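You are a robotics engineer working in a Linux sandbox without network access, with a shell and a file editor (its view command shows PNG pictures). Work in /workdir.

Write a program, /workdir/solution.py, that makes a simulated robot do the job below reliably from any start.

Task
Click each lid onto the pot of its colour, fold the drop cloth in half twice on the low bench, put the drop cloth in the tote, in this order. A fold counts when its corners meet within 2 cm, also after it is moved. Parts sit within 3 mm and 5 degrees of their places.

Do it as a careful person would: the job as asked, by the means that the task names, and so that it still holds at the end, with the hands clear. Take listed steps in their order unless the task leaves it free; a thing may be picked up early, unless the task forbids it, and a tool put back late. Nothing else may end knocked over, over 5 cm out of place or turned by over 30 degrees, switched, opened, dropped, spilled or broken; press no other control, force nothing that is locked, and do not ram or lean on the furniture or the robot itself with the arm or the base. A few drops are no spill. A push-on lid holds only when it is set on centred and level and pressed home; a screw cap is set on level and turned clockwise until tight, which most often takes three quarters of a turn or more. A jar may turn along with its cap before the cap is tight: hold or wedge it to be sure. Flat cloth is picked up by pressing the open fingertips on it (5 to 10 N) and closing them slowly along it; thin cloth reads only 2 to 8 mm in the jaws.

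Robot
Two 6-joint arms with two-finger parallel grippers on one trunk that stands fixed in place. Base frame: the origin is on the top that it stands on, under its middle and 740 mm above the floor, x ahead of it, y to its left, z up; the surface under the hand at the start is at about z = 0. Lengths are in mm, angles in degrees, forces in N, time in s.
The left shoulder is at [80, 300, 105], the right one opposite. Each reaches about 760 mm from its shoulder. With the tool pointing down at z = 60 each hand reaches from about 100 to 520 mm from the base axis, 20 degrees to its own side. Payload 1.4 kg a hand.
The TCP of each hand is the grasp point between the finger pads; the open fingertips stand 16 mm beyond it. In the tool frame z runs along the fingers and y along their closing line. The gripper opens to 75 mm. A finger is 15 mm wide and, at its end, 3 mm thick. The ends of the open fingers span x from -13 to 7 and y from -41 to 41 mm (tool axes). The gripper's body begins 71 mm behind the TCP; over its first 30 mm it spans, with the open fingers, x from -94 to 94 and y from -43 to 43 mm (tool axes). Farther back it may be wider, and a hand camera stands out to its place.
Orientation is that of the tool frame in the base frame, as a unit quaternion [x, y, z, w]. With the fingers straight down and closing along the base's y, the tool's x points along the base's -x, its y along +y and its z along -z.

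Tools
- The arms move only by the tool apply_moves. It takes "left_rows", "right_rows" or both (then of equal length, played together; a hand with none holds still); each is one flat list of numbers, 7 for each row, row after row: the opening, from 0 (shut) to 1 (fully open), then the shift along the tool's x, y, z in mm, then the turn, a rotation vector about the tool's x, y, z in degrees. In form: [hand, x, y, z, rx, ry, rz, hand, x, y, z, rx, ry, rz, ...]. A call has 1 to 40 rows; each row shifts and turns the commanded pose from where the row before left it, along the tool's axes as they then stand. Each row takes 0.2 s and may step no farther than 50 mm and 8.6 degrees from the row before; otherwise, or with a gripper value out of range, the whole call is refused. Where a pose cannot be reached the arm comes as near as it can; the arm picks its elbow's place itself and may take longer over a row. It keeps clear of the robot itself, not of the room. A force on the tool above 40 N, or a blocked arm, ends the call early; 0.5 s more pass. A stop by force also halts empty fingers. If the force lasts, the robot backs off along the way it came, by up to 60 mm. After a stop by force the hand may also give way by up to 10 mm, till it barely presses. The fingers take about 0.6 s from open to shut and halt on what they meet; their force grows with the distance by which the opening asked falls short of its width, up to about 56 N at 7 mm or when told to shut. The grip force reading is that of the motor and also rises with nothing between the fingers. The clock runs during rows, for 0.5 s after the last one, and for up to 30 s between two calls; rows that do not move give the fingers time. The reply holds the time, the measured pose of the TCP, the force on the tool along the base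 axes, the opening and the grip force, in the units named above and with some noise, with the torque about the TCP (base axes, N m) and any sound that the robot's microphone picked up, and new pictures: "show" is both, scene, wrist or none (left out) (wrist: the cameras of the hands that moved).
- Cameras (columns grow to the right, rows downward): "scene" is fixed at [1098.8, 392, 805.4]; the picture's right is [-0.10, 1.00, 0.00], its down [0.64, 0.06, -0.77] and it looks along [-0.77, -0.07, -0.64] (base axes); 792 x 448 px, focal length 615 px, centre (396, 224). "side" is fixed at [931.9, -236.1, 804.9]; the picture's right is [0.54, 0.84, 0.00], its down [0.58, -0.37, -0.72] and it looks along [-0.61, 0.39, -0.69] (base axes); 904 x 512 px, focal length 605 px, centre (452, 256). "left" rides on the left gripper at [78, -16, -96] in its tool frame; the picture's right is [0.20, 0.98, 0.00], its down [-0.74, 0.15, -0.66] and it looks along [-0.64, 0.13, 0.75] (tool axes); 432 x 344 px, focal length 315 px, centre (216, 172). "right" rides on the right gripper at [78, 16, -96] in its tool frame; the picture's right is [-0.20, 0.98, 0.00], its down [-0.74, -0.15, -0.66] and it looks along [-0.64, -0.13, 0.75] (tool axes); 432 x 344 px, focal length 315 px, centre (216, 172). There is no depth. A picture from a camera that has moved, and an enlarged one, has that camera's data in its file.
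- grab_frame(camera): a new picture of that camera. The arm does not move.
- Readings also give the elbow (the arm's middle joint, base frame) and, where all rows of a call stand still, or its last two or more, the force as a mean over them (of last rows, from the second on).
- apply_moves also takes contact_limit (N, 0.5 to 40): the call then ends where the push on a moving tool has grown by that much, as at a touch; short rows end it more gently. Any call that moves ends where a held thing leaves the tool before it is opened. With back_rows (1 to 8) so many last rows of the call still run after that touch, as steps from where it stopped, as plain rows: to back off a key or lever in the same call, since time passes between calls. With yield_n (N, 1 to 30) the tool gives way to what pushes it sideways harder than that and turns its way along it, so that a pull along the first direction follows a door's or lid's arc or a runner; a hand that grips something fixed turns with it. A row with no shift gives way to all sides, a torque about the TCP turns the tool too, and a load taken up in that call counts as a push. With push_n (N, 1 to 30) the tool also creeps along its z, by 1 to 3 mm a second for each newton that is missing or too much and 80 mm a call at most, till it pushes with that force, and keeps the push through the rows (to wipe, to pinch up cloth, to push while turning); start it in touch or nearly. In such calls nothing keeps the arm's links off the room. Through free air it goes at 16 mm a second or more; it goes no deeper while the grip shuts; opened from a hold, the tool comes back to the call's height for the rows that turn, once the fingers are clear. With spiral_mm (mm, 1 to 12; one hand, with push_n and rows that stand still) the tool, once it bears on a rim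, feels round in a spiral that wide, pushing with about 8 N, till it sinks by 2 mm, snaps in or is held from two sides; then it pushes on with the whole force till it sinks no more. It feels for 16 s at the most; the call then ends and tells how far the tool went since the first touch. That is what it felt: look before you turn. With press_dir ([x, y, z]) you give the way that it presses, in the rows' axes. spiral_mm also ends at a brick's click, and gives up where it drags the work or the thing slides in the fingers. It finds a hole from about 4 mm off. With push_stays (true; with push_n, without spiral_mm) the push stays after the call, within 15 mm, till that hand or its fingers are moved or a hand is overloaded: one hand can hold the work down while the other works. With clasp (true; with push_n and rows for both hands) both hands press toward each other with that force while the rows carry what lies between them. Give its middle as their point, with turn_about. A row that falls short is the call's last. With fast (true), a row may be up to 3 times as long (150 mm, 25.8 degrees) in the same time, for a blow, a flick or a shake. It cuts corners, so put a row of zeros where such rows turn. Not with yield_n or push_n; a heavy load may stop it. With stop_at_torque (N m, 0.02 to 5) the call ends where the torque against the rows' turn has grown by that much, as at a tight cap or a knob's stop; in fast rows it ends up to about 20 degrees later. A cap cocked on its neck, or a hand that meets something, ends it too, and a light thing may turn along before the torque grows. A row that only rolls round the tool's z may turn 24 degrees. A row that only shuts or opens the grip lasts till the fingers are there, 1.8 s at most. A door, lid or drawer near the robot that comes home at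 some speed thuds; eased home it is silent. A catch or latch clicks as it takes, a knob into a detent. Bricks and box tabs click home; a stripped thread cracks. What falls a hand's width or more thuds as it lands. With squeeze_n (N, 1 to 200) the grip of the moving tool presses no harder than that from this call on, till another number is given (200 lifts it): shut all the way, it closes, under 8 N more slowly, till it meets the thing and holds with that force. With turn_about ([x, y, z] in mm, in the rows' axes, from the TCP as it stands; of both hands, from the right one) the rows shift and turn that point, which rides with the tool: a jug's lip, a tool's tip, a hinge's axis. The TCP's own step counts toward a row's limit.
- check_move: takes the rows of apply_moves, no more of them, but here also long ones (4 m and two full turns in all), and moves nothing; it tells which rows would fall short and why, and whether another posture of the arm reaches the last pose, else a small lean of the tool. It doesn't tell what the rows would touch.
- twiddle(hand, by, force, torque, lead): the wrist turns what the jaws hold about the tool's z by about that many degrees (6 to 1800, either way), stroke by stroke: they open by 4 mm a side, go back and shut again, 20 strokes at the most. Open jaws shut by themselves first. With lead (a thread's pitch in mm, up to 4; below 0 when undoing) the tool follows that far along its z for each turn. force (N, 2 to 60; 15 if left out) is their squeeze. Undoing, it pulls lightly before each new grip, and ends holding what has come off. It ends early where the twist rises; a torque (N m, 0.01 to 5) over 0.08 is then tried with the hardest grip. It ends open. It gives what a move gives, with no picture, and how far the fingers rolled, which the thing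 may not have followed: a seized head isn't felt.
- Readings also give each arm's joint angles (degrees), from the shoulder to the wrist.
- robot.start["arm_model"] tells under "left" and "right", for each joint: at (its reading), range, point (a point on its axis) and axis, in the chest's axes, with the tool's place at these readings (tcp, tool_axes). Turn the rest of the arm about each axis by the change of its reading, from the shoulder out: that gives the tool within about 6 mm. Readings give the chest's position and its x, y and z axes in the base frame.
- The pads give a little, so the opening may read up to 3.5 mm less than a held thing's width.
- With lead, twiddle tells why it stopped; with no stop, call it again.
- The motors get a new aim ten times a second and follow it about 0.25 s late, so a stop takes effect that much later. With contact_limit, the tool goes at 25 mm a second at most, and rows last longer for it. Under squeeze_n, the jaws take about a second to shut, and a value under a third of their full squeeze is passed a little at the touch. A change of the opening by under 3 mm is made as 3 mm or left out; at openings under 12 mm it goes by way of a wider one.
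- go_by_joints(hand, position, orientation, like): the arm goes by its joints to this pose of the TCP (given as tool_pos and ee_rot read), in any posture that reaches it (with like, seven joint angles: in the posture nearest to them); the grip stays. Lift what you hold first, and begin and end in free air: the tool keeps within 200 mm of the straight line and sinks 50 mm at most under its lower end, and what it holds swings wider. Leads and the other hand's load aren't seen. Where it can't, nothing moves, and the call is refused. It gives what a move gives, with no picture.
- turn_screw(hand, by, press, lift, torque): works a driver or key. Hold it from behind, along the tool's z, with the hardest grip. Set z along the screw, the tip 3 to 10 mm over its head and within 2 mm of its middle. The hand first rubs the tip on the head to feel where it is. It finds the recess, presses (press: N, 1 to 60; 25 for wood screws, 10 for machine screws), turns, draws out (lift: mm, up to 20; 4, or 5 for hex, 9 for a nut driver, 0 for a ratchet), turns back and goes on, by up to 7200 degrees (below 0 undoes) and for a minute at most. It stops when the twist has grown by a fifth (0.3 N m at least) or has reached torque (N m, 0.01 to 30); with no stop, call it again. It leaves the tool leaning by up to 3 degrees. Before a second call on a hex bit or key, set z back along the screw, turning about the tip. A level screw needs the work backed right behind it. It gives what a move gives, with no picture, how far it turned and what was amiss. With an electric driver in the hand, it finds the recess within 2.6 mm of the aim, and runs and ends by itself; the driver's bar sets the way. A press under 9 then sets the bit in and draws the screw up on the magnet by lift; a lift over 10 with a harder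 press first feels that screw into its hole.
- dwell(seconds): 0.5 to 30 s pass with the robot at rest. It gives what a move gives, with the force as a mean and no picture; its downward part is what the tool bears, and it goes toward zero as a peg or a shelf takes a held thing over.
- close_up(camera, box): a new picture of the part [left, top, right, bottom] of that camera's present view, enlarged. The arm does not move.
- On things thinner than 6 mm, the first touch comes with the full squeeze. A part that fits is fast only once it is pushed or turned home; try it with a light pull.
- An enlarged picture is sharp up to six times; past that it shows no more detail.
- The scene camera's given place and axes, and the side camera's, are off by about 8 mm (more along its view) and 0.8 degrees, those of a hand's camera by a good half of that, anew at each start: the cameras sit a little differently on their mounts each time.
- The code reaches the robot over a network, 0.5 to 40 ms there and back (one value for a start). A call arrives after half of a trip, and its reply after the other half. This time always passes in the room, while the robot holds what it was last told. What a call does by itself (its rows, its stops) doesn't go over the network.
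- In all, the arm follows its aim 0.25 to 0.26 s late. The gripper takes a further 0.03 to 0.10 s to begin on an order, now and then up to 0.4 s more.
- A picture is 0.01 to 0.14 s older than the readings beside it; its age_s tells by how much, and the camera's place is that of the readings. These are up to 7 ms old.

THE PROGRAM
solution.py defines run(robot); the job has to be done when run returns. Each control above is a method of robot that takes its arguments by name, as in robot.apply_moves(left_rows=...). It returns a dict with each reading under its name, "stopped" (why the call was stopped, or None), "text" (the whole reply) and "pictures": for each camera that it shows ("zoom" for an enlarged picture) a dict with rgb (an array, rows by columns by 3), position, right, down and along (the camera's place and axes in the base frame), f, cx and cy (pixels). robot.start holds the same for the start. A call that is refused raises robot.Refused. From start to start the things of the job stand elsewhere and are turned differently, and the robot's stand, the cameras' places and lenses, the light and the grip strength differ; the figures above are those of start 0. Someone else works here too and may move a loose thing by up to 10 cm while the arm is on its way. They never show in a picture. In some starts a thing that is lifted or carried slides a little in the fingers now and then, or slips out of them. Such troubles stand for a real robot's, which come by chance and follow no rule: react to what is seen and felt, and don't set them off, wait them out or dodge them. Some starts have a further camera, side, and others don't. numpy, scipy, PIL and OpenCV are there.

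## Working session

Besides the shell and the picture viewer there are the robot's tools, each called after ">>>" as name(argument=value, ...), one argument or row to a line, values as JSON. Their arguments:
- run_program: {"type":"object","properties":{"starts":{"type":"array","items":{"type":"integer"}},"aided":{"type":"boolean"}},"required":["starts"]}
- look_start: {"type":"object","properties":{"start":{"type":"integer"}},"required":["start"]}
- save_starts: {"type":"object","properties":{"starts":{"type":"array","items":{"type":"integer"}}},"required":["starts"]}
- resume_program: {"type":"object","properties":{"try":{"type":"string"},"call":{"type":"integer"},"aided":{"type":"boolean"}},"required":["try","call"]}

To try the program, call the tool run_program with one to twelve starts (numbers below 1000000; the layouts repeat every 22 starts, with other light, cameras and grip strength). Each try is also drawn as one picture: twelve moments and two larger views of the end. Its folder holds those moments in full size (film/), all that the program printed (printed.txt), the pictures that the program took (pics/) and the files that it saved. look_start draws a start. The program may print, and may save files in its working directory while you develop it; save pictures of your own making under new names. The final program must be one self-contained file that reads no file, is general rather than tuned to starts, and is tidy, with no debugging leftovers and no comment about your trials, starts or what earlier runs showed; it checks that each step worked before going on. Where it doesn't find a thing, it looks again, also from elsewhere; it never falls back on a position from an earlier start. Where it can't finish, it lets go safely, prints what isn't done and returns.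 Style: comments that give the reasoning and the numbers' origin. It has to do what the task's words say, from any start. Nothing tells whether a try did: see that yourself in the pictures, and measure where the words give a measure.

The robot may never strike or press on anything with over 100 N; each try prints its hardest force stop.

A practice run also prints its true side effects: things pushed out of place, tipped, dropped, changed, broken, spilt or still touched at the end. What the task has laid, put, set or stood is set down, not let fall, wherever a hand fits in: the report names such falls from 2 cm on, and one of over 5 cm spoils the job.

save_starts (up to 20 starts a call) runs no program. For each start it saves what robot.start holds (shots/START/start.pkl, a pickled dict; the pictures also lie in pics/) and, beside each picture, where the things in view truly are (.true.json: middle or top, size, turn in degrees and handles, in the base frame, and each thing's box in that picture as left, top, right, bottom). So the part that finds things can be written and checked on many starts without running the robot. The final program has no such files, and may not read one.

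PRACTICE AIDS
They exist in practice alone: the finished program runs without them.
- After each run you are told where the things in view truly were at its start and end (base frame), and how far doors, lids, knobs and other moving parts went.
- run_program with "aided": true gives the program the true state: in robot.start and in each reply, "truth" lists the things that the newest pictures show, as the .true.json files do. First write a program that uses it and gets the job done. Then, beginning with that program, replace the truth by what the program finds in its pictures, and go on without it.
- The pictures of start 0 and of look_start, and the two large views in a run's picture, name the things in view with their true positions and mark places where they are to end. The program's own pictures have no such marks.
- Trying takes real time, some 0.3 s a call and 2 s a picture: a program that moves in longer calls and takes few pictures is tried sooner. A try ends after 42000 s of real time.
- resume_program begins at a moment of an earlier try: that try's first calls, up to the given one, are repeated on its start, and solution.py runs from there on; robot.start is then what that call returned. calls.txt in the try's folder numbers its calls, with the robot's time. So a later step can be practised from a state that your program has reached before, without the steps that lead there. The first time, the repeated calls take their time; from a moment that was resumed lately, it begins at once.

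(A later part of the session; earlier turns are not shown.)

```bash
cd /workdir; sh dev/r.sh 121_start96 805 856 220 | head -120
```

```text
807: stack 0.91 ([284.3 -21.9] in -34  0.00 hems [2.2 3 ]) expected [284.8 -25 1 ]
807: # over [-2 2.5 0 ] left tip [24 0.4 46.6] o 44.70 {1: [12,-5,9],2: [5,3,4]}
810: stack 0.89 ([284.8 -23.2] in -35  0.00 hems [2.3 2.3]) expected [284.3 -21.9 1 ]
811: stack 0.91 ([283.9 -22.5] in -35  0.00 hems [2.6 2.9]) expected [284.8 -23.2 1 ]
811: top fit 0.97 [67.7 83.3 83.3 96.6 96.6]
811: # measured [11.7 -6.7 0 ] left tip [-2.9 12.7 84.4] o 74.60 {1: [15,-5,9],2: [6,1,4]}
811: tips shift [ 0 -2.2 0 ]
811: gap left 16.01 spread 0.09 tuck 5.40 known [[2,-1],[17,-7],[2,-1],[15,-6]]
812: stack 0.80 ([ 360.7 -382.9] in 67  0.00 hems [1.6 3 ]) expected [ 371.7 -376.4 1 ]
812: # over [-11.4 5.8 0 ] right tip [19.3 -3 46.9] o 45.00 {0: [-3,14,16],3: [-3,13,8]}
815: stack 0.88 ([ 352.4 -375.3] in 54  0.00 hems [3 3.]) expected [ 360.7 -382.9 1 ]
816: stack 0.91 ([ 353.6 -376.6] in 55  0.00 hems [3 3.]) expected [ 352.4 -375.3 1 ]
816: top fit 0.99 [71.7 71.7 71.7 98.5]
816: # measured [4.9 2.1 0 ] right tip [17 -2.3 87.6] o 74.90 {0: [7,0,16],3: [7,-2,8]}
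816: tips shift [-3.7 0.6 0 ]
816: gap right 27.65 spread 0.00 tuck 0.00 known [[32,-5],[5,2],[3,0]]
817: ## patted t=1510 [[358,-371,17],[293,-35,10],[290,-25,5],[359,-372,9]] sides [342 11 353 8] []
818: pairs [np.float64(2.8812350112694736),np.float64(15.973806004594941)]
821: stack 0.89 ([285.6 -21.7] in -37  0.00 hems [2.3 2.4]) expected [283.9 -22.5 1 ]
821: pinch right ([285.6 -21.7] in -37  0.00 hems [2.3 2.4]) yaw 56.13 lean 10.00
825: pressed [-1.7 -0.6 0.6] [-0.2,-0.8,10.9] level -4.22
830: shut [306.5 -41.4 2.4] 2.90 7.60
831: # shut right tip [28.7 -3.1 1.5] o 2.90 {1: [31,-4,25],2: [30,4,8]}
833: behind 68.17905 of 6792
833: # raised right tip [73 -4.2 28.7] o 2.90 {}
837: stack 0.02 ([561.7 4 ] in -124  0.00 hems [0 1.]) expected [526.9 25.8 1 ]
840: stack 0.12 ([493.9 -45.5] in -130  0.00 hems [-0.4 1.2]) expected [526.9 25.8 1 ]
842: ! 1556.70 stopped in row 7 (left hand): the force on the tool passed its limit at 40 N (the readings are from after the stop); the commanded pose is now the measured one ['stopped in row 7 (left hand): the force on 
845: stack 0.09 ([565.8 -2.6] in -105  0.00 hems [0.4 1.2]) expected [526.9 25.8 1 ]
845: pinch left ([526.9 25.8] in -124  0.00 hems [0 0.]) yaw -48.87 lean 30.00
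848: ! 1564.40 stopped in row 5 (left hand): the force on the tool passed its limit at 65 N (the readings are from after the stop); the commanded pose is now the measured one ['stopped in row 5 (left hand): the force on 
850: pressed [ 0.1 -3.2 3.5] [1.3,-0.8,6.5] level -7.84
853: shut [513.4 10.8 3.9] 0.00 42.80
```

```bash
cd /workdir; cat src/i_fold.py | cut -c1-170 | head -340
```

```text
# ----------------------------------------------------------------------------
# Folding: the cloth hangs by one edge, its lower half is dragged onto the bench,
# and the hands come back over it to the lower edge.
# ----------------------------------------------------------------------------

HALF_LONG = LENGTH / 2 - 4  # the bend takes up a little
# A hanging edge digs in and rolls under, unless it is dragged for about 100 mm while it barely
# bears on the bench. The hands' way for that: ahead of where the edge comes to lie, and up from
# where it just touches.
DRAG_WAY = ((-85, 8), (115, -52))
# For the second fold the hands lift the far side and so drag the near one toward them, to about
# this far from where the far side lay. There the far hand reaches it.
DRAGGED = 190.0
# The hands' stops, as ahead, in from the side's ends, up and the share of their turn: from where
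# the far side lay, and then from the near one. The arc keeps the cloth taut, or it would crease
# short of its middle. The side itself stays slack, or its hem would stay flopped over.
SIDE_WAY = ((35, 30, 45, 0), (0, 30, 110, 0.1), (-30, 30, 190, 0.25))
ARC_OVER = ((-155, 30, 150, 0.45), (-105, 30, 125, 0.65))
ARC_DOWN = ((-80, 30, 98, 0.85), (-58, 28, 64, 1), (-42, 22, 40, 1))
# How far in and across the hands aim off the lower corners, to make up for how cloth drops. The first
# fold's far corner is also kept 10 mm back, since the second fold rolls it out by about twice that.
AIM_NEAR, AIM_FAR, AIM_AGAIN = (-6, 5), (8, -4), (2, -5.5)
CREEP = (0, 2.5)  # half of what the upper layers slide on their way into the tote
# The corners have to meet within 20 mm. For the top one the stack's height takes some of that.
SPREAD_ALLOWED, GAP_ALLOWED = 18.0, 16.0
TWO_LAYERS, ONE_LAYER = 1.65, 1.95  # in the jaws, two hardly ever read less and one seldom more
ATTEMPT = 1500.0  # s from the heap to the tote, with a setback or two


def outline_fits(charts, frames, pairs):
    """For each frame, how many of these pairs of places show cloth and wood, in this order."""
    # 1 is cloth, -1 wood, 0 unseen.
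    evidence = np.clip(sum(2 * chart.cloth - chart.seen for chart in charts), -1, 1)
    return sum(np.maximum(np.minimum(charts[0].at(evidence, frames(*inner)),
                                     -charts[0].at(evidence, frames(*outer))), 0)
               for inner, outer in pairs)


def fit_edge(charts, frame, width):
    """The frame near this one whose open edge and sides part cloth from wood best, or None."""
    ahead, across, skew = grid(np.arange(-100, 171, 5), np.arange(-70, 71, 5), np.arange(-32, 33, 2) * DEG)
    frames = Frames(frame(ahead, width / 2 + across), frame.yaw + skew, frame.side)
    frames.origin = frames(0, -width / 2)
    if not charts:
        return None
    pairs = [((7, at), (-7, at)) for at in np.linspace(10, width - 10, 20)]
    pairs += [((at, side + way), (at, side - way)) for at in np.linspace(10, 100, 7)
              for side, way in ((0, 7), (width, -7))]
    fits = outline_fits(charts, frames, pairs)
    fits -= np.abs(across) / 60  # with no side in view, the cloth is where it was meant to be
    near = fits > fits.max() - 1
    note('fit', fits.max(), near.sum(), frames.origin[near].mean(0), frames.origin[near].std(0), frames.yaw[near].mean() / DEG)
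    if fits.max() < 8:
        return None
    return Frames(frames.origin[near].mean(0), frames.yaw[near].mean(), frame.side)


class Folder(Spreader):
    # A frame's origin is the far hand's corner of an edge; the rest of the cloth lies ahead.

    def inward(self, arm, frame):
        """The bisector of the edge's corner on this arm's side."""
        return frame.yaw + (1 if arm is self.far else -1) * frame.side * np.pi / 4

    def corner_of(self, arm, frame, width):
        return Corner(frame(0, width * (arm is self.near)), self.inward(arm, frame))

    def beside(self, corner, offset):
        """The way so far in and across from a corner; mirrored if the near arm is the right one."""
        return turn(2, corner.inward) @ [offset[0], offset[1] * self.near.side, 0]

    def frame_of(self, corners):
        """The frame whose edge runs between these two corners, and that edge's length."""
        far, near, side = corners[self.far].place, corners[self.near].place, self.near.side
        return Frames(at_height(far, 0), heading(near - far) - side * np.pi / 2, side), norm(near - far)

    def side_of(self, frame):
        """The frame of the far side of the cloth that is folded once."""
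        return Frames(frame(HALF_LONG), frame.yaw + frame.side * np.pi / 2, frame.side)

    def fence(self, arm, frame, span):
        """The way from this hand to the other one on an edge."""
        return frame(0, span if arm is self.far else -span) - frame(0)

    def strain_at_corner(self, arm, frames, width, pinch, **options):
        corner = self.corner_of(arm, frames, width)
        return self.strain_at_bench(arm, pinch.place(corner), corner.inward + pinch.yaw, spread=15,
                                    opening=pinch.opening, alone=True, **options)[0]

    def strain_at_edge(self, frames):
        return sum(self.strain_at_corner(arm, frames, WIDTH, nip(1, frames.side), both_ways=True,
                                         fence=self.fence(arm, frames, SHORT)) for arm in self.arms)

    def strain_at_end(self, frames):
        """At the end of the second fold the far arm is stretched and its wrist wound up, and the
        near arm is cramped."""
        side = self.side_of(frames)
        far, near = ((side(DRAGGED - 17, across) - arm.base)[..., :2]
                     for arm, across in ((self.far, 17), (self.near, HALF_LONG - 17)))
        roll = np.abs(wrap(heading(far) - frames.yaw + frames.side * np.pi / 4)) / DEG
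        return (shortfall(-norm(far), -600, -750) / 8 + shortfall(norm(near), 260, 195) / 8
                + shortfall(-roll, -100, -150) / 4)

    def strain_of_both_folds(self, frames):
        side = self.side_of(frames)
        return self.strain_at_edge(frames) + self.strain_at_end(frames) + sum(
            self.strain_at_corner(arm, side, HALF_LONG, nip(2, -side.side)) for arm in self.arms)

    def plan_fold(self):
        """The frame in which the cloth's lower edge is to lie."""
        def lying(f):
            # No finger comes to the fold's near end, so that may lie right at the bench's edge.
            rooms = [np.min([self.room(f(ahead, share * WIDTH), 45 * share) for share in np.linspace(0, 1, 4)], 0)
                     for ahead in (DRAG_WAY[0][0], -10, LENGTH / 4, LENGTH / 2)]
            return self.strain_at_end(f) + shortfall(rooms[0], 30, -5) / 5 + sum(
                shortfall(room, 50, 12) / 5 + shortfall(room, 25, 12) for room in rooms[1:])

        def holding(f):
            # If it must be, a hand begins its drag a little late.
            return sum(self.strain_aloft(arm, f(0.54 * LONG, across, 0.45 * LONG))
                       + np.minimum(*(self.strain_aloft(arm, f(DRAG_WAY[0][0] + late, across, LONG - 20)) + late / 2
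                                      for late in (0, 30)))
                       for arm, across in ((self.far, 22), (self.near, WIDTH - 22)))

        def folding(f):
            return sum(self.strain_of_both_folds(Frames(f(ahead), f.yaw, f.side))
                       for ahead in (-10, 15)) / 2 - self.strain_at_end(f)

        return cheapest(self.frames(np.arange(-45, 46, 5), 10), lying, holding, folding)

    def carry_edge(self, frame, width, span, stops, sags=(0, 0), **options):
        """Takes the held edge through these places (ahead, up); each hand lower by its sag."""
        ways = {arm: [frame(ahead, (width + side * span) / 2, up - sag) for ahead, up in stops]
                for arm, side, sag in zip((self.far, self.near), (-1, 1), sags)}
        self.carry(ways, **options)

    def look_back(self, arm, frame, width):
        """The hand turns about its fingertips till its camera sees the lower edge."""
        yaw, lean, swing = grid(np.arange(60, 151, 10), np.arange(-30, 46, 10), np.arange(-45, 46, 10))
        inward = np.sign(self.inward(arm, frame) - frame.yaw)
        tools = tool_axes(frame.yaw + inward * yaw * DEG, lean * DEG, swing * DEG)
        q, mount = arm.for_tip(arm.tip, tools), self.mounts[arm]
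        edge = frame(*grid(np.array([-40, 20, 80]), np.linspace(-30, width + 30, 9)))
        seen = (edge - arm.tip) @ tools @ mount.tool.T + mount.tcp + mount.tool @ TIP
        # The shut fingers hide a wedge below their tips.
        across, down = np.moveaxis(mount.pixel(seen) - mount.pixel(mount.tcp + mount.tool @ TIP), -1, 0)
        share = (mount.shows(seen, 8) & (np.abs(across) > 0.6 * down + 15)).mean(1)
        cost = (30 * (1 - share) + yaw / 30 + np.hypot(lean, swing) / 20
                + shortfall(arm.room_in_joints(q) / DEG, 12, 5)
                + shortfall(self.gap_between(arm, q), 40, 20) / 4)
        best = cost.argmin()
        note('look back', arm.name, cost[best], share[best], yaw[best], lean[best], swing[best])
        if np.isfinite(cost[best]) and share[best] > 0.15:
            _, axes = pose_line(arm.pose, (arm.pose[0], tools[best]))
            path = arm.for_tip(arm.tip, axes)
            self.follow({arm: path if arm.room_in_joints(path).min() > 0 else joint_line(arm.q, q[best])})
            return self.hand_shot(arm)
        return None

    def lay_lower_half(self, frame, width, span, hang, sags, wishes):
        """Gives the frame in which the lower edge has come to lie, if it shows."""
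        (back, high), (ahead, low) = DRAG_WAY
        self.carry_edge(frame, width, span, [(back, hang + 30)], sags, wishes=wishes, speed=180,
                        rest=2, ease=GENTLY)
        see(self, 'hang')
        for stops in ([(back + 3, hang + high), (ahead, hang + low), (0.55 * hang, 0.5 * hang)],
                      [(0.38 * hang, 0.28 * hang)]):
            self.carry_edge(frame, width, span, stops, sags, speed=130)
            shots = [self.look_back(arm, frame, width) for arm in (self.far, self.near)]
            laid = fit_edge([self.chart(shot, frame(50, width / 2), width / 2 + 130, 2.5)
                             for shot in shots if shot], frame, width)
            if laid:
                break
        see(self, 'half')
        return laid

    def chart_below(self, arm, corner, half, jutting):
        """The view of a corner from a hand that holds cloth inward of it, jutting out of the jaws."""
        chart = self.chart(self.hand_shot(arm), corner.place, half, 0.9)
        chart.hide(arm.tip - jutting * along(corner.inward), along(corner.inward))
        return chart

    def leaves_layer(self, arm, corner):
        """Raises a pinch, inward so that it draws at nothing, and tells whether cloth still lies there."""
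        inward = along(corner.inward)
        self.carry({arm: [arm.tip + 30 * UP + 45 * inward]}, speed=80)
        chart = self.chart_below(arm, corner, 70, 28)
        offsets = chart.places - corner.place
        wedge = offsets @ inward > np.abs(offsets @ np.cross(UP, inward)) - 8
        note('behind', chart.cloth[wedge].sum() * chart.step ** 2, 'of', chart.seen[wedge].sum())
        see(self, 'raised', arm, corner, False)
        return chart.cloth[wedge].sum() * chart.step ** 2 > 100

    def approach_stack(self, arm, corner, pinch, **options):
        """Brings the open fingers over a corner that lies about there. Gives it as seen, and
        their attitude."""
        sure = False
        for _ in range(4):
            tool, chart = self.approach(arm, corner, pinch, **options)
            seen = chart.stack(corner, 40)
            if seen and norm(seen.place - corner.place) < 25 and (seen.hemmed or not self.stowed):
                chart.anchor(seen)
                return seen, tool
            if self.stowed or sure and not seen:
                return corner, tool  # from close by, a pot or the tote's wall hides it
            if not seen:
                self.set_jaws({arm: JAW})
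                shot = self.look_at(arm, corner.place, corner.inward, self.drapes(50))
                seen = shot and self.chart(shot, corner.place, 170).stack(corner, 105)
                sure = bool(seen) or self.room(corner.place) < 80
            corner = seen or corner
        raise Trouble("a corner of the cloth is not in sight")

    def take_stack(self, arm, corner, pinch, whole=False, **options):
        """Pinches a stack's corner; if told to, checks that no layer is left. Gives the corner as seen."""
        ease = 0.0
        for tilt, deeper in pinch.tries:
            variant = pinch.altered(tilt - ease, deeper)
            corner, tool = self.approach_stack(arm, corner, variant, **options)
            if not self.close_on(arm, corner, variant, tool):
                ease += 2.5 * whole  # the inner fingertip may have floated
                continue
            tip = arm.tip
            if not whole or arm.opening > TWO_LAYERS and not self.leaves_layer(arm, corner):
                return corner
            self.carry({arm: [at_height(tip, 18), at_height(tip, 7)]}, speed=50, rest=1)
            self.let_go([arm], 45)
            self.pat({arm: corner})
            ease -= 0.5
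        raise Trouble("a corner of the cloth is not to be had")

    def take_top(self, arm, stack, lowest=None):
        """Skims a stack's top layer, or all down to that corner. Gives the stack as seen."""
        if lowest is None:
            lowest = 13 * along(stack.inward) if stack.top is None else (stack.top + stack.top_tip) / 2
        return self.take_stack(arm, stack, skim(self.near.side, lowest), spread=15, both_ways=True)

    def find_lower_corners(self, frame, width, span):
        """The hands creep back toward the lower edge till their cameras have its corners from
        close by. The held edge stays slack; taut, its hem would flop over and dig in."""
        found = {}
        for ahead, up in ((75, 50), (50, 35), (35, 25)):
            self.carry_edge(frame, width, span - 16, [(ahead, up)], speed=80)
            shifts = []
            for arm in self.arms:
                expected = self.corner_of(arm, frame, width)
                chart = self.chart_below(arm, expected, 115, 8)
                corner = chart.stack(expected, 45 if found else 70)
                note('lower', arm.name, expected.place, corner)
                if corner:
                    shifts.append(corner.place - expected.place)
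                if corner and corner.hemmed:
                    corner.under = max(2, 1.5 * chart.missing(corner) - 6.5) * along(corner.inward)[None]
                    found[arm] = corner
            if shifts:
                frame = Frames(frame.origin + np.mean(shifts, 0), frame.yaw, frame.side)
        note('tucks', [norm(corner.under[0]).round() for corner in found.values()])
        return {arm: corner for arm, corner in found.items() if norm(corner.under[0]) < 18}

    def span_of(self, width):
        """The hands' distance when they hold an edge of this width."""
        return width - sum(arm.hold.inset[0] for arm in self.arms)

    def double_over(self, frame, width, strain, both_ways=False):
        """Brings the held edge over the lower one. Gives that one's corners, if they lie flat
        and where the strain of what follows is low."""
        arms, span, hang = (self.far, self.near), self.span_of(width), LONG - 11
        wishes = {arm: self.plan_touch(arm, frame(25, (width + side * span) / 2),
                                       self.inward(arm, frame) + arm.hold.yaw, alone=True, both_ways=both_ways,
                                       fence=self.fence(arm, frame, span))
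                  for arm, side in zip(arms, (-1, 1))}
        aimed, missed, least = frame, [], strain(frame)[0]
        sags = np.zeros(2)  # how much lower each hand must go
        for attempt in range(7):
            if self.near.tip[2] < 300:
                self.carry_edge(aimed, width, span - 15, [(60, 120), (130, 0.75 * hang), (20, hang + 30)],
                                wishes=wishes, speed=180)
            laid = self.lay_lower_half(aimed, width, span, hang, sags, wishes) or frame
            if max(norm(laid(0, at) - frame(0, at)) for at in (0, width)) < 50 + 10 * attempt:
                # Held cloth hangs straight down, so the hands must stay lower than they are
                # ahead, or the bend rolls too far.
                stops = [(0.5 * hang, 0.45 * hang), (0.3 * hang, 0.26 * hang)]
                self.carry_edge(laid, width, span - 16, stops[int(laid.measure(self.near.tip)[0] < 0.4 * hang):],
                                speed=130)
                lower = self.find_lower_corners(laid, width, span)
                missed += [arm for arm in arms if arm not in lower]
                if max(map(missed.count, arms)) > 1:
                    break
                if len(lower) == 2:
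                    laid = self.frame_of(lower)[0]
                    note('strain', strain(laid)[0], 'planned', least)
                    if strain(laid)[0] < least + 10 * (1 + attempt):
                        return lower
            # A side that hangs short touches late, and so lands too far ahead.
            ahead, across = np.transpose([frame.measure(laid(0, at)) - [0, at] for at in (0, width)])
            note('laid', ahead, across, 'sags', sags)
            # It lands 2 mm farther back for each mm of sag, and a tilt swings it sideways.
            change = np.clip(sags + 0.45 * ahead, -45, 85) - sags
            sags = sags + change
            aimed = Frames(aimed(0, -across.mean() - 1.5 * (change[0] - change[1])), frame.yaw, frame.side)
        # Either that hold is twisted after all, or the corner below it has a lasting crease.
        max(arms, key=missed.count).hold.fit = False
        return None

    def change_ends(self, lower):
        """The hands put their worn holds down and nip the lower corners. Gives their distance."""
        frame, width = self.frame_of(lower)
        self.carry_edge(frame, width, self.span_of(width), [(130, 80), (145, 30)], speed=130)
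        self.let_go(self.arms, 45)
        see(self, 'put')
        self.pat(lower)
        taken = {arm: self.take_stack(arm, lower[arm], nip(1, frame.side), spread=15, both_ways=True,
                                      fence=self.fence(arm, frame, width - 20))
                 for arm in (self.far, self.near)}
        for arm in self.arms:
            arm.hold.neat = arm.hold.fit = True
        see(self, 'nipped')
        return self.frame_of(taken)[1]

    def lower_onto(self, lower, layers, shifts, drawn=False):
        """Brings the held corners down so far beside these. If the held cloth may have drawn the
        lower one along, its corners are sought anew. Gives them."""
        def tips(up):
            return {arm: c.place + shifts[arm] + turn(2, c.inward) @ arm.hold.inset + (up + layers) * UP + self.floor
                    for arm, c in lower.items()}

        self.carry({arm: [tip] for arm, tip in tips(16).items()}, speed=50, rest=1)
        note('before', [lower[arm].place for arm in lower])
        if drawn:
            lower = {arm: self.chart_below(arm, corner, 80, 8).stack(corner, 14) or corner
                     for arm, corner in lower.items()}
        self.carry({arm: [tip] for arm, tip in tips(7).items()}, speed=50, rest=1)
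        for arm, tip in tips(5).items():
            self.settle(arm, tip, 2, 3)
            note('placed', arm.name, arm.tip - tip, 'yaw off', wrap(yaw_of(arm.pose[1]) - lower[arm].inward - arm.hold.yaw) / DEG, 'inset', arm.hold.inset, 'lower', lower
            see(self, 'placed', arm, lower[arm])
        return lower
```

```bash
cd /workdir; cat src/i_fold.py | cut -c1-170 | tail -n +341
```

```text
    def pat(self, corners):
        """A pinch leaves its corner curled up. The hands stroke it outward and down."""
        def move(speed, *stops):
            self.carry({arm: [c.place + self.floor + inset * along(c.inward) + up * UP for inset, up in stops]
                        for arm, c in corners.items()}, speed=speed, rest=1)

        self.set_jaws({arm: 14 for arm in corners}, 2)
        move(90, (46, 40), (44, 19))
        move(40, (20, 10), (14, 3))
        for arm in corners:
            self.bear(arm, -6 * UP)
            note('pat', arm.name, (arm.tip - corners[arm].place) @ turn(2, corners[arm].inward), self.reply[arm.name + '_force'])
            self.bear(arm, 0 * UP, 2)
        move(90, (12, 20), (20, 45))
        self.set_jaws({arm: 45 for arm in corners})

    # -- checking the corners ---------------------------------------------------

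    def measure_stack(self, arm, corner, layers):
        """A stack's corner as seen from above, with its top layer's if that shows."""
        self.set_jaws({arm: JAW})
        for distance, reach in ((220, 45), (340, 110), (220, 45)):
            shot = self.look_at(arm, corner.place + 20 * along(corner.inward), corner.inward,
                                self.drapes(35), distance, plumb=True)
            seen = shot and self.chart(shot, corner.place, reach + 80).stack(corner, reach)
            corner = seen or corner
            if seen and distance < 300:
                shot = self.enlarge(shot, box_corners(corner.place + 35 * along(corner.inward), [70, 70, 5]))
                chart = self.chart(shot, corner.place, 110, 0.5, layers * LAYER - 1)
                corner = chart.stack(corner, 15) or corner
                chart.read_layers(corner)
                corner.under, corner.height = corner.under[:0], 2 + 1.3 * layers
                see(self, 'measured %s' % (None if corner.top is None else corner.top @ turn(2, corner.inward)), arm, corner, False)
                return corner
        return Corner(corner.place, corner.inward)

    def look_over(self, arm, lower, layers, single=True):
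        """Measures what has just been laid on the lower corner. The hand still stands about as it
        did when it saw that one, so its camera tells where the covered corners lie. Beside a
        single new layer, the lower tips that still show tell it better."""
        chart = self.chart(self.hand_shot(arm), lower.place, 100, 0.6, LAYER)
        seen = chart.stack(lower, 40) or Corner(lower.place, lower.inward)
        see(self, 'over %s' % ((seen.place - lower.place) @ turn(2, lower.inward)), arm, lower, False)
        stack = self.measure_stack(arm, seen, layers)
        shift = seen.place - lower.place + chart.shift_of_tips(seen, stack.tips)
        stack.cover(lower.under - (shift_onto(stack.lower_tips, lower.tips, shift) if single else shift))
        note('gap', arm.name, stack.gap, 'spread', spread_of(stack.rest), 'tuck', stack.tuck, 'known', (stack.known @ turn(2, stack.inward))[:, :2].round().astype(int).to
        return stack

    def begin_anew(self, why, arm=None, stack=None):
        """Gives up an attempt that has gone badly, if there is time for another. Hung by the top
        corner of a stack, the cloth opens out soonest."""
        note('ANEW', why)
        if self.time_left > ATTEMPT:
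            if stack:
                self.take_top(arm, stack)
                arm.hold.neat, arm.hold.fit = True, arm is self.near
                if self.stowed:
                    self.hoist(arm)
            raise Trouble(why)

    def fold_once(self):
        """Gives the two pairs of open corners."""
        if self.stowed:
            self.take_out()
        frame = self.plan_fold()
        for _ in range(3):
            self.take_short_edge()
            save(self, 'short')
            lower = self.double_over(frame, WIDTH, self.strain_at_edge, both_ways=True)
            if lower:
                width = self.change_ends(lower)
                save(self, 'nipped', width=width, frame=frame)
                lower = self.double_over(frame, width, self.strain_of_both_folds)
            if lower:
                break
        else:
            raise Trouble("the cloth's lower edge does not lie flat")
        return self.match_corners(lower)

    def match_corners(self, lower):
        """Lays the held corners on these, and checks that they meet."""
        far, near = self.far, self.near
        # A lower tip that is tucked under may or may not stay so.
        shifts = {arm: self.beside(lower[arm], aim) + lower[arm].under[0] / 2
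                  for arm, aim in ((far, AIM_FAR), (near, AIM_NEAR))}
        lower = self.lower_onto(lower, 2, shifts, drawn=True)
        self.let_go(self.arms, 45)
        self.pat({arm: Corner(corner.place + shifts[arm] / 2, corner.inward) for arm, corner in lower.items()})
        stacks = {arm: self.look_over(arm, lower[arm], 2) for arm in self.arms}
        see(self, 'patted')
        self.among(self.drapes(50), lambda: self.park(stacks[far].place[None], [far]))
        note('pairs', [spread_of(stacks[arm].pair) for arm in (near, far)])
        if spread_of(stacks[near].pair) > SPREAD_ALLOWED or spread_of(stacks[far].pair) > SPREAD_ALLOWED + 6:
            self.begin_anew("the first fold's corners do not meet", near, stacks[near])
        save(self, 'once', lower=stacks)
        return stacks

    # -- the second fold ------------------------------------------------------

    def upright(self, arm, tip, yaw, last, beside=None, fence=None):
        """The posture for the fingertips at this place and about this yaw that tilts the hand
        least, and keeps off the other arm's posture or behind a fence."""
        off, tilt, way = grid(np.arange(-45, 46, 15), np.arange(0, 61, 6), np.arange(0, 360, 20))
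        tools = (from_rotvec(np.cross(along(way * DEG), UP) * tilt[:, None] * DEG)
                 @ tool_axes(yaw + off * DEG))
        # Out of reach, the hand stays short of the place.
        for short in (0, 15, 30, 45, 60):
            q = arm.for_tip(tip - short * unit(at_height(tip - arm.base, 0)), tools)
            cost = (np.abs(off) / 5 + tilt / 8 + shortfall(arm.room_in_joints(q) / DEG, 14, 5) / 2
                    + np.nan_to_num(norm(q - last)) / (30 * DEG))
            if fence is not None:
                cost += shortfall(norm(fence) - self.bulge(arm, tools, fence, 10), 90, 40) / 8
            good = np.isfinite(cost)
            q, cost = q[good], cost[good]
            if good.any():
                cost += shortfall(self.clearance(arm, q, 30, touch=30), 20, 5) / 3
                if beside is not None:
                    cost += shortfall(self.gap_between(arm, q, beside), 35, 5) / 3
            if np.isfinite(cost).any():
                return q[cost.argmin()]
        raise Trouble(f"the {arm.name} hand finds no room over the cloth")

    def turn_over(self, side, stops, speed=100):
        """Takes the held side through its stops: the far and the near hand's places, and how much
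        of the turn is done. A nip stays untwisted if its hand makes a quarter turn on the way."""
        far, near = self.far, self.near
        postures = {arm: [arm.q] for arm in (far, near)}
        for far_tip, near_tip, turned in stops:
            yaws = {arm: self.inward(arm, side) + 2 * turned * (side.yaw - self.inward(arm, side))
                    - side.side * np.pi / 2 for arm in postures}
            postures[far].append(self.upright(far, far_tip, yaws[far], postures[far][-1],
                                              fence=near_tip - far_tip))
            postures[near].append(self.upright(near, near_tip, yaws[near], postures[near][-1],
                                               beside=postures[far][-1]))
        paths = {arm: through(postures[arm], 10) for arm in postures}
        note('turn', stops[-1], 'gap', self.gap_between(far, paths[far], paths[near]).min(), [np.arccos(-a.forward(paths[a][9::10])[1][:, 2, 2]) / DEG for a in paths])
        if not self.follow(paths, speed, rest=1):
            raise Trouble(f"the cloth was not carried through: {self.stop}")

    def turn_side(self, side, stops):
        """The same for stops that are given from the side's frame."""
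        self.turn_over(side, [(side(ahead, inset, up), side(ahead, HALF_LONG - inset, up), turned)
                              for ahead, inset, up, turned in stops])

    def take_side(self, side, stack):
        """Nips the far side's two corners: the open ones first, since the other pinch draws at
        the cloth and could part them. Gives the side's frame as seen."""
        far, near, pinch = self.far, self.near, nip(2, -side.side)
        corners = {arm: self.corner_of(arm, side, HALF_LONG) for arm in self.arms}
        between = nip(2, -side.side, stack.pair.mean(0) - 2.5 * along(stack.inward))
        seen = self.take_stack(near, corners[near], between, whole=True, spread=15)
        corners[far].place += seen.place - corners[near].place
        corners[near], place = seen, pinch.place(corners[far])
        tool = self.plan_touch(far, place, corners[far].inward + pinch.yaw, spread=25,
                               opening=pinch.opening, alone=True)
        aside = self.upright(near, between.place(seen) + 14 * UP, yaw_of(near.pose[1]), near.q,
                             beside=far.for_tip(place + 20 * UP, tool))
        self.follow({near: joint_line(near.q, aside)}, 80)
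        corners[far] = self.take_stack(far, corners[far], pinch, spread=25)
        side, width = self.frame_of(corners)
        return Frames(side(0, (width - HALF_LONG) / 2), side.yaw, side.side)

    def find_stacks(self, side):
        """The hands creep down their arc while their cameras find the lower side's corners."""
        edge, found = Frames(side(DRAGGED), side.yaw + np.pi, -side.side), {}
        for stop in ARC_DOWN:
            self.turn_side(Frames(edge.origin, side.yaw, side.side), [stop])
            for arm in self.arms:
                expected = self.corner_of(arm, edge, HALF_LONG)
                seen = self.chart(self.hand_shot(arm), expected.place, 110, 1.0).stack(expected, 45)
                if seen:
                    found[arm] = seen
            if found:
                edge.origin = edge.origin + np.mean([
                    corner.place - self.corner_of(arm, edge, HALF_LONG).place for arm, corner in found.items()], 0)
            see(self, 'creep')
        return {arm: found.get(arm) or self.corner_of(arm, edge, HALF_LONG) for arm in self.arms}

    def fold_again(self, stacks):
        """Gives the corners of the side where the two halves meet."""
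        side = self.take_side(self.side_of(self.frame_of(stacks)[0]), stacks[self.far])
        see(self, 'side')
        self.turn_side(side, SIDE_WAY)
        see(self, 'dragged')
        self.turn_side(Frames(side(DRAGGED), side.yaw, side.side), ARC_OVER)
        lower = self.find_stacks(side)
        stack = self.end_fold(lower, stacks[self.near].pair)
        see(self, 'laid')
        save(self, 'twice', lower={**lower, self.near: stack})
        lower[self.near] = self.match_stack(self.near, stack)[0]
        return lower

    def end_fold(self, lower, pair):
        """Lays the held side on this one, which has that pair of open corners. Gives their stack."""
        far, near = self.far, self.near
        # The open corners matter most, so the hands go by them.
        edge, width = self.frame_of(lower)
        edge.origin = edge(0, width - HALF_LONG)
        # The far hand lets go first, so that the side is never taut between the two. It goes 18 mm
        # too far out, since the cloth that it has gathered does not spread again.
        self.turn_over(edge, [(edge(-30, 12, 24), edge(-30, HALF_LONG - 31, 23), 1)])
        far.wish = far.pose[1]
        self.carry({far: [edge(-28, 4, 14)]}, speed=50, rest=1)
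        self.lift_off([far])
        self.carry({far: [at_height(far.tip, 110)]})
        self.among(self.drapes(50), lambda: self.park(lower[far].place[None], [far]))
        self.follow({near: joint_line(near.q, self.upright(near, near.tip, yaw_of(near.pose[1]), near.q))}, 80)
        near.wish = near.pose[1]
        if near.opening < max(TWO_LAYERS, near.hold.thickness - 0.35):
            self.begin_anew("a corner of the cloth has slipped out of the fingers")
        near.hold.inset[1] *= -1  # the nip has turned over
        # From a little farther in, the held corners do not hide the lower ones. These may be drawn along.
        corner = lower[near]
        for back, up, reach in ((12, 21, 65), (5, 13, 25)):
            self.carry({near: [corner.place + self.beside(corner, AIM_AGAIN) + self.floor
                               + turn(2, corner.inward) @ (near.hold.inset + [back, 0, up])]}, speed=50, rest=1)
            chart = self.chart_below(near, corner, reach + 60, 20)
            corner = chart.stack(corner, reach) or corner
        corner.under = pair + chart.shift_of_tips(corner, pair) - self.beside(corner, CREEP)
        self.lower_onto({near: corner}, 5, {near: corner.under.mean(0) + self.beside(corner, AIM_AGAIN)})
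        self.lift_off([near])
        see(self, 'let', near, corner)
        self.pat({near: Corner(corner.place + corner.under.mean(0), corner.inward)})
        return self.look_over(near, corner, 4, single=False)

    def look_under(self, arm, stack, single):
        """Folds the held top of a stack back. Gives the rest, with all its corners as covered ones."""
        # A layer that only rides on the held one would flop over if it were lifted high.
        inward, apex, back = along(stack.inward), stack.place + self.floor, 90 if single else 58
        self.carry({arm: [arm.tip + back * (0.2 * inward + 0.3 * UP), apex + back * (inward + 0.55 * UP)]},
                   speed=80, rest=1)
        shot = self.enlarge(self.hand_shot(arm), box_corners(apex + 25 * inward, [60, 60, 5]))
        chart = self.chart(shot, apex, 110, 0.5, LAYER)
        chart.hide(arm.tip - 18 * inward, inward)
        rest = chart.stack(stack, 30) or Corner(stack.place, stack.inward)
        chart.read_layers(rest)
        # With a layer gone, each edge of the outline has stayed or moved inward.
        pair, shift = stack.under[:2], -np.maximum((rest.place - stack.place) @ rest.edges.T, 0) @ rest.edges
        if single:
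            shift = shift_onto(stack.lower_tips, rest.tips, shift)
        else:
            # If both upper layers have come up, the outermost tip belongs to the lowest two.
            sure = 1.0 if arm.opening > ONE_LAYER else 0.4
            shift += sure * (rest.outermost(rest.tips) - rest.outermost(pair) - shift)
        rest.cover(pair + shift)
        rest.under = rest.known
        note('rest spread', spread_of(rest.under), 'tuck', rest.tuck, 'known', (rest.under @ turn(2, rest.inward))[:, :2].round().astype(int).tolist())
        see(self, 'under %s' % (None if rest.top is None else rest.top @ turn(2, rest.inward)), arm, rest, False)
        return rest

    def lay_top_again(self, arm, stack, single):
        """Lifts a stack's top layer, or else all down to the outermost, and lays that on the middle
        of the other corners. Gives the stack."""
        seen = self.take_top(arm, stack, None if single else stack.outermost(stack.tips))
        rest = self.look_under(arm, seen, single)
        shift = middle_of(rest.under) - 3 * along(rest.inward)  # a pinched tip rather drops short
        self.lower_onto({arm: rest}, 4, {arm: shift})
        self.let_go([arm], 45)
        self.pat({arm: Corner(rest.place + shift, rest.inward)})
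        return self.look_over(arm, rest, 4, single)

    def match_stack(self, arm, stack):
        """Moves the upper ones of the four open corners till all meet. Gives the stack, and whether they do."""
        # On the bench, and while moves are left, some room is kept for the errors still to come.
        for spare in (0, 0, 0, 0) if self.stowed else (1.5, 1.5, 1, 0, 0, 0):
            loose = spread_of(stack.rest) > SPREAD_ALLOWED - spare
            if not loose and stack.gap < GAP_ALLOWED - spare:
                break
            # An outermost corner that is far from the two lowest is the third layer's.
            third = loose and not self.stowed and norm(stack.under[:2] - stack.outermost(stack.tips)).min() > 7
            note('match', 'loose', loose, 'third', third, 'gap', stack.gap)
            if not third and (stack.gap < GAP_ALLOWED - spare or spread_of(stack.rest) > SPREAD_ALLOWED + 8):
                break
            try:
                stack = self.lay_top_again(arm, stack, single=not third)
            except Trouble:
                if arm.hold:
                    raise
                break
            see(self, 'squared')
        # The measure is good to about 5 mm. So a near miss on the bench still gets its second look in
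        # the tote, and the fewer attempts are left, the less is lost by keeping one.
        excess = max(spread_of(stack.rest) - SPREAD_ALLOWED, stack.gap - GAP_ALLOWED)
        note('excess', excess, 'time left', self.time_left)
        if excess > 3 * (not self.stowed) + max(0, 5 - self.time_left / ATTEMPT):
            self.begin_anew("the cloth's corners do not meet", arm, stack)
        return stack, excess < 0

    def lift_off(self, arms):
        """Opens the jaws just enough for the cloth to drop out, and draws the hands straight up."""
        self.set_jaws({arm: 20 for arm in arms}, 2)
        for arm in arms:
            arm.hold = None
            arm.wish = arm.pose[1]
        self.carry({arm: [arm.tip + 45 * UP] for arm in arms}, speed=80)
        self.set_jaws({arm: 45 for arm in arms})
```

```bash
cd /workdir; cat src/b_motion.py | cut -c1-170
```

```text
# ----------------------------------------------------------------------------
# Moving the arms
# ----------------------------------------------------------------------------

ROW_SHIFT, ROW_TURN = 49.0, 8.4 * DEG  # just under what apply_moves allows
# The work ends after so many seconds on the robot's clock, or of the 42000 real ones that it is given.
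PATIENCE, REAL_PATIENCE = 12000.0, 40000.0


def joint_line(q0, q1):
    steps = int(np.abs(q1 - q0).max() / (1.5 * DEG)) + 2
    return np.linspace(q0, q1, steps)


def pose_line(pose0, pose1, steps=None):
    """Places and tool axes on the straight way between two poses."""
    (p0, r0), (p1, r1) = pose0, pose1
    rotvec = to_rotvec(r0.T @ r1)
    steps = steps or int(max(norm(p1 - p0) / 5, norm(rotvec) / (1.5 * DEG))) + 2
    t = np.linspace(0, 1, steps)[:, None]
    return p0 + (p1 - p0) * t, r0 @ from_rotvec(rotvec * t)


def box_distance(points, centre, yaw, half):
    local = np.abs((points - centre) @ turn(2, yaw)) - half
    return norm(np.maximum(local, 0)) + np.minimum(local.max(-1), 0)


def post_distance(points, centre, radius, top):
    """Distance to an upright cylinder that stands on the bench."""
    out = norm(points[..., :2] - centre[:2]) - radius
    up = points[..., 2] - top
    return np.hypot(np.maximum(out, 0), np.maximum(up, 0)) + np.minimum(np.maximum(out, up), 0)


class Mover:
    """Plays paths of true joint angles, and knows what the arms may run into."""

    def __init__(self, robot):
        self.robot = robot
        self.reply = robot.start
        self.left, self.right = Arm("left", robot.start), Arm("right", robot.start)
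        self.arms = (self.left, self.right)
        self.things, self.cloth = [], []  # each has a method distance(points)
        self.sounds = ""
        self.stop = None  # why the last move was cut short
        self.began = time.monotonic()

    @property
    def time_left(self):
        """In seconds of the robot's clock, if that goes on at its pace so far."""
        clock = self.reply["clock"] + 1
        return min(PATIENCE, REAL_PATIENCE * clock / (time.monotonic() - self.began + 1)) - clock

    def other(self, arm):
        return self.right if arm is self.left else self.left

    # -- clearance ------------------------------------------------------------

    def clearance(self, arm, q, opening=None, ignore=(), touch=0.0):
        """The arm's least gap to the things, the bench and the robot's fixed parts. The
        fingertips' gap to the bench counts as wider by touch."""
        q = np.nan_to_num(q)
        centres, radii = arm.bulk(q, opening)
        gap = centres[..., 2] + touch * (radii < 6)
        for thing in self.things + self.cloth:
            if thing not in ignore:
                gap = np.minimum(gap, thing.distance(centres))
        # The trunk is a post on a foot. A higher bench with bottles stands behind it. The
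        # radii include the 25 mm or so by which check_move keeps off the robot's own parts.
        origin = np.zeros(3)
        gap = np.minimum(gap, post_distance(centres, origin, 85, 115))
        gap = np.minimum(gap, post_distance(centres, origin, 50, 1500))
        gap = np.minimum(gap, centres[..., 0] + 140)
        gap = np.minimum(gap, post_distance(centres, self.other(arm).base, 75, 170))
        own = post_distance(centres[..., LINK_SPHERES:, :], arm.base, 78, 170)
        upper = norm(centres[..., LINK_SPHERES:, None, :] - centres[..., None, 1:4, :])
        own = np.minimum(own, upper.min(-1) - 62)
        # The two spheres at the shoulder never leave the arm's own foot.
        return np.minimum((gap - radii)[..., 2:].min(-1), (own - radii[LINK_SPHERES:]).min(-1))

    def gap_between(self, arm, q, q_other=None):
        """The least gap between this arm at q and the other one."""
        other = self.other(arm)
        a, ra = arm.bulk(np.nan_to_num(q))
        b, rb = other.bulk(other.q if q_other is None else np.nan_to_num(q_other))
        outer = np.flatnonzero((ra > 8) | (ra < 2))  # the fingers' middles add nothing here
        gaps = [(norm(a[..., [k], :] - b[..., outer, :]) - rb[outer]).min(-1) - ra[k] for k in outer]
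        return np.min(gaps, 0) - 30  # the robot refuses to bring its arms nearer

    def is_free(self, arm, q, gap=15.0, **options):
        q = np.asarray(q)
        free = np.atleast_1d(arm.room_in_joints(q) > 2.5 * DEG)
        q = np.atleast_2d(q)
        if free.any():
            free[free] = self.clearance(arm, q[free], **options) > gap
        if free.any():
            free[free] = self.gap_between(arm, q[free]) > 15
        return free

    # -- playing rows ---------------------------------------------------------

    def send(self, aims, grips=None, **options):
        """Takes each arm's aims, one a row. False if the robot stopped on the way."""
        count = len(next(iter(aims.values())))
        poses = {arm: arm.forward(np.vstack([arm.aim, aims[arm]])) for arm in aims}
        rows = {arm: [] for arm in aims}
        stride = 3 if options.get("fast") else 1
        for k in range(count):
            steps = {arm: (p[k + 1] - p[k], to_rotvec(r[k].T @ r[k + 1]))
                     for arm, (p, r) in poses.items()}
            parts = int(max(max(norm(shift) / ROW_SHIFT, norm(rotvec) / ROW_TURN)
                            for shift, rotvec in steps.values()) / stride) + 1
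            for arm, (shift, rotvec) in steps.items():
                if grips and arm in grips:
                    arm.grip = float(np.clip(grips[arm][k], 0, 1))
                for i in range(parts):
                    axes = poses[arm][1][k] @ from_rotvec(rotvec * i / parts)
                    rows[arm].append([arm.grip, *(shift @ axes / parts), *(rotvec / parts / DEG)])
        for first in range(0, len(next(iter(rows.values()))), 40):
            try:
                self.take(self.robot.apply_moves(**options, **{
                    arm.name + "_rows": np.round(rows[arm][first:first + 40], 4).ravel().tolist()
                    for arm in rows}))
                short = "out of reach" in self.reply["text"]
                self.stop = self.reply["stopped"] or ("out of reach" if short else None)
            except self.robot.Refused as refusal:
                self.stop = str(refusal)
                note('refused', refusal)
            if self.stop:
                for arm in aims:
                    self.reset_aim(arm)
                return False
        for arm in aims:
            arm.aim = np.array(aims[arm][-1])
        return True

    def reset_aim(self, arm):
        """After a stop the robot's own aim is unknown. Going to where the hand is sets it."""
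        try:
            self.take(self.robot.go_by_joints(
                hand=arm.name, position=self.reply[arm.name + "_tool_pos"],
                orientation=self.reply[arm.name + "_ee_rot"]))
        except self.robot.Refused:
            pass
        arm.aim, arm.lead = arm.reading.copy(), np.zeros(6)
        arm.push, arm.wound = np.zeros(3), np.zeros(6)

    def take(self, reply):
        self.reply = reply
        self.sounds += " ".join(line for line in reply["text"].split("\n") if "heard" in line)
        for arm in self.arms:
            arm.read(reply)

    def follow(self, paths, speed=180.0, rest=0, ease=(2, 3)):
        """Plays paths of true joint angles (of equal length) together, at this speed of
        the TCP in mm/s, easing in and out over so many rows."""
        cost = 0
        for arm, path in paths.items():
            if arm.room_in_joints(path).min() < min(arm.room_in_joints(arm.q), 0) - 0.5 * DEG:
                raise Trouble(f"the {arm.name} arm cannot reach")
            place, tool = arm.forward(path)
            angle = norm(to_rotvec(np.swapaxes(tool[:-1], 1, 2) @ tool[1:]))
            angle = np.maximum(angle, np.abs(np.diff(path, axis=0)).max(1) / 1.5)
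            cost = np.maximum(cost, np.maximum(norm(np.diff(place, axis=0)) / (0.2 * speed),
                                               angle / (DEG * np.clip(speed / 25, 3, 7.5))))
        cost = np.r_[0, np.cumsum(cost + 1e-9)]
        rows = np.arange(1, int(cost[-1] + sum(ease) / 2) + 1)
        pace = np.minimum(1, np.minimum(rows / ease[0], rows[::-1] / ease[1]))
        marks = np.cumsum(pace) / pace.sum() * cost[-1]
        marks = np.r_[marks, [marks[-1]] * rest]
        return self.send({arm: self.aims_for(arm, np.stack([np.interp(marks, cost, j) for j in path.T], 1))
                          for arm, path in paths.items()})

    @staticmethod
    def aims_for(arm, path):
        """The motors' aims for these true joint angles. Each joint's leads by its friction."""
        wanted = arm.read_angles(path)
        trail = arm.friction(wanted)
        trail[:, 0] += BACKLASH
        now = arm.reading - [arm.slack, 0, 0, 0, 0, 0]
        # What friction and pressing do not explain of the present lag is sag; it holds nearby.
        sag = np.clip(arm.aim - arm.reading - arm.lead - arm.wound, -1.5 * DEG, 1.5 * DEG)
        leads = []
        for step, most in zip(np.diff(np.vstack([now, wanted]), axis=0), trail):
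            # The lead builds up over the first half degree of a joint's travel.
            arm.lead = np.clip(arm.lead + 4 * step, -most, most)
            arm.slack = np.clip(arm.slack + 4 * step[0], -BACKLASH, BACKLASH)
            leads.append(arm.lead)
        fade = np.exp(-norm(wanted - now) / (40 * DEG))[:, None]
        arm.wound = arm.winding(path[-1])
        return np.clip(wanted + leads + sag * fade + arm.winding(path), arm.low, arm.high)

    def wait(self, arm, rows=2):
        return self.send({arm: [arm.aim] * rows})

    def set_jaws(self, openings, rows=1):
        """Brings the jaws of these arms to these widths in so many rows."""
        grips = {arm: np.linspace(arm.grip, width / JAW, rows + 1)[1:]
                 for arm, width in openings.items()}
        return self.send({arm: [arm.aim] * rows for arm in openings}, grips)

    def straight(self, arm, place, tool=None, speed=120.0, rest=0):
        pose = arm.pose
        line = pose_line(pose, (place, pose[1] if tool is None else tool))
        return self.follow({arm: arm.inverse(*line)}, speed, rest)

    def nudge(self, arm, shift):
        """A small, exact shift of the fingertips by the three big joints. A joint that turns
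        back must first wind its spring through the friction; that is done in parts, so that
        it does not overshoot."""
        step = np.linalg.solve(arm.jacobian(arm.q, arm.tip)[:, :3], shift)
        step[np.abs(step) < 0.04 * DEG] = 0
        way, most = np.sign(step), arm.friction(arm.q)[:3] + [BACKLASH, 0, 0]
        wound = way * arm.lead[:3] / most
        lead = np.where(way == 0, arm.lead[:3], way * most * np.clip(wound + 0.25, 0.25, 1))
        start, before = arm.aim, arm.reading
        aim = start + np.r_[0.9 * step + lead - arm.lead[:3], 0, 0, 0]
        played = self.send({arm: [start + (aim - start) * t for t in (0.5, 0.85, 1, 1)]})
        moved = (arm.reading - before)[:3]
        slack = np.clip(arm.slack + moved[0], -BACKLASH, BACKLASH)
        moved[0] -= slack - arm.slack
        arm.slack = slack
        arm.lead[:3] = np.where(way * moved > 0.05 * DEG, way * most,
                                np.clip(lead + 0.9 * step, -most, most))
        return played

    def settle(self, arm, tip, tolerance=1.5, tries=4):
        for _ in range(tries):
            error = tip - arm.tip
            pushing = norm(self.reply[arm.name + "_force"]) > 12
            if norm(error) < tolerance or pushing or not self.nudge(arm, error):
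                break

    def bear(self, arm, force, rows=3):
        """Winds the joints' springs so that the fingertips push with just this force. A
        plain shift of the soft arm into the work would also drag it sideways."""
        rest, arm.push = arm.aim - arm.wound, force
        arm.wound = arm.winding(arm.q)
        return self.send({arm: np.linspace(arm.aim, rest + arm.wound, rows + 1)[1:]})

    # -- free travel ----------------------------------------------------------

    def among(self, cloth, move):
        """Makes a free move that also keeps off the cloth."""
        self.cloth = cloth
        try:
            return move()
        finally:
            self.cloth = []

    def route(self, arm, goal):
        """A clear path to the goal: the straight one in the joints, or over postures
        with the hand raised and drawn in."""
        start = arm.q
        if arm.room_in_joints(goal) < 0:
            return None

        def wide_enough(gaps, way):
            """25 mm, or near an end of the way as much as is there."""
            ends = np.minimum(gaps[0] + 0.1 * way, max(gaps[-1], 4) + 0.1 * (way[-1] - way))
            return np.all(gaps > np.minimum(25, ends - 4))

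        def raised(q, shoulder, elbow):
            pitch = min(-8 * DEG, q[1:4].sum() - (shoulder + elbow) * DEG)
            return np.r_[q[0], shoulder * DEG, elbow * DEG, pitch, 0.5 * q[4], q[5]]

        def lifted(q, by):
            return q - np.array([0, by, by, -by / 2, 0, 0]) * DEG

        options = [[]]
        for by in (6, 12, 20):
            options += [[lifted((start + goal) / 2, by)], [lifted(start, by), lifted(goal, by)]]
        for posture in ((0, -15), (-20, 0), (-35, 15)):
            high = [raised(start, *posture), raised(goal, *posture)]
            options += [high, [lifted(start, 8), *high, lifted(goal, 8)]]
        for vias in options:
            stops = [start, *(np.clip(via, *arm.ends(6 * DEG)) for via in vias), goal]
            path = np.vstack([joint_line(a, b) for a, b in zip(stops, stops[1:])])
            way = np.r_[0, np.cumsum(norm(np.diff(arm.forward(path)[0], axis=0)))]
            # A hand that starts within the cloth must keep its gap to hard things all the same.
            if (wide_enough(self.clearance(arm, path), way)
                    and wide_enough(self.clearance(arm, path, ignore=self.cloth), way)
                    and wide_enough(self.gap_between(arm, path), way)):
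                return path
        return None

    def travel(self, arm, goal, speed=240.0, rest=0):
        for _ in range(2):
            path = self.route(arm, goal)
            if path is None:
                raise Trouble(f"no clear way for the {arm.name} arm")
            if self.follow({arm: path}, speed, rest):
                return
        raise Trouble(f"the {arm.name} arm was stopped: {self.stop}")

    def slide(self, arm, place, shift, force, swings=(0,), ignore=(), cloth=(), twist=0.0):
        """The fingertips press on what lies there, and slide and turn it. False if they cannot get there."""
        yaw, lean, swing = grid(np.arange(0, 360, 10), np.arange(-10, 41, 5), swings)
        tips = np.linspace(place, place + shift, 9)
        tools = turn(2, np.linspace(0, twist, 9)) @ tool_axes(yaw * DEG, lean * DEG, swing * DEG)[:, None]
        low, high = (arm.for_tip(tips + up * UP, tools) for up in (0, 40))
        room = np.minimum(arm.room_in_joints(low), arm.room_in_joints(high)).min(1)
        cost = shortfall(room / DEG, 20, 4) / 2 + np.hypot(lean, swing) / 4
        cost[np.abs(np.diff(low, axis=1)).max((1, 2)) > 1] = np.inf  # the wrist would flip on the way
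        order = np.argsort(cost)[:300]
        cost = cost[order] + shortfall(self.clearance(arm, low[order], None, ignore, 30).min(1), 35, 8) / 3
        best = order[cost.argmin()]
        note('slide', shift, 'cost', cost.min(), yaw[best], lean[best], swing[best])
        if np.isinf(cost.min()):
            return False
        self.among(list(cloth), lambda: self.travel(arm, high[best, 0]))
        self.follow({arm: joint_line(arm.q, low[best, 0])}, 60, rest=1)
        self.bear(arm, force * (0.3 * unit(shift) - UP))  # with that the bench holds back
        self.follow({arm: low[best]}, 100, rest=1)
        note('slid', arm.tip - tips[-1], self.reply[arm.name + '_force'])
        self.bear(arm, 0 * UP, 2)
        self.dip(arm, -50)
        return True
```

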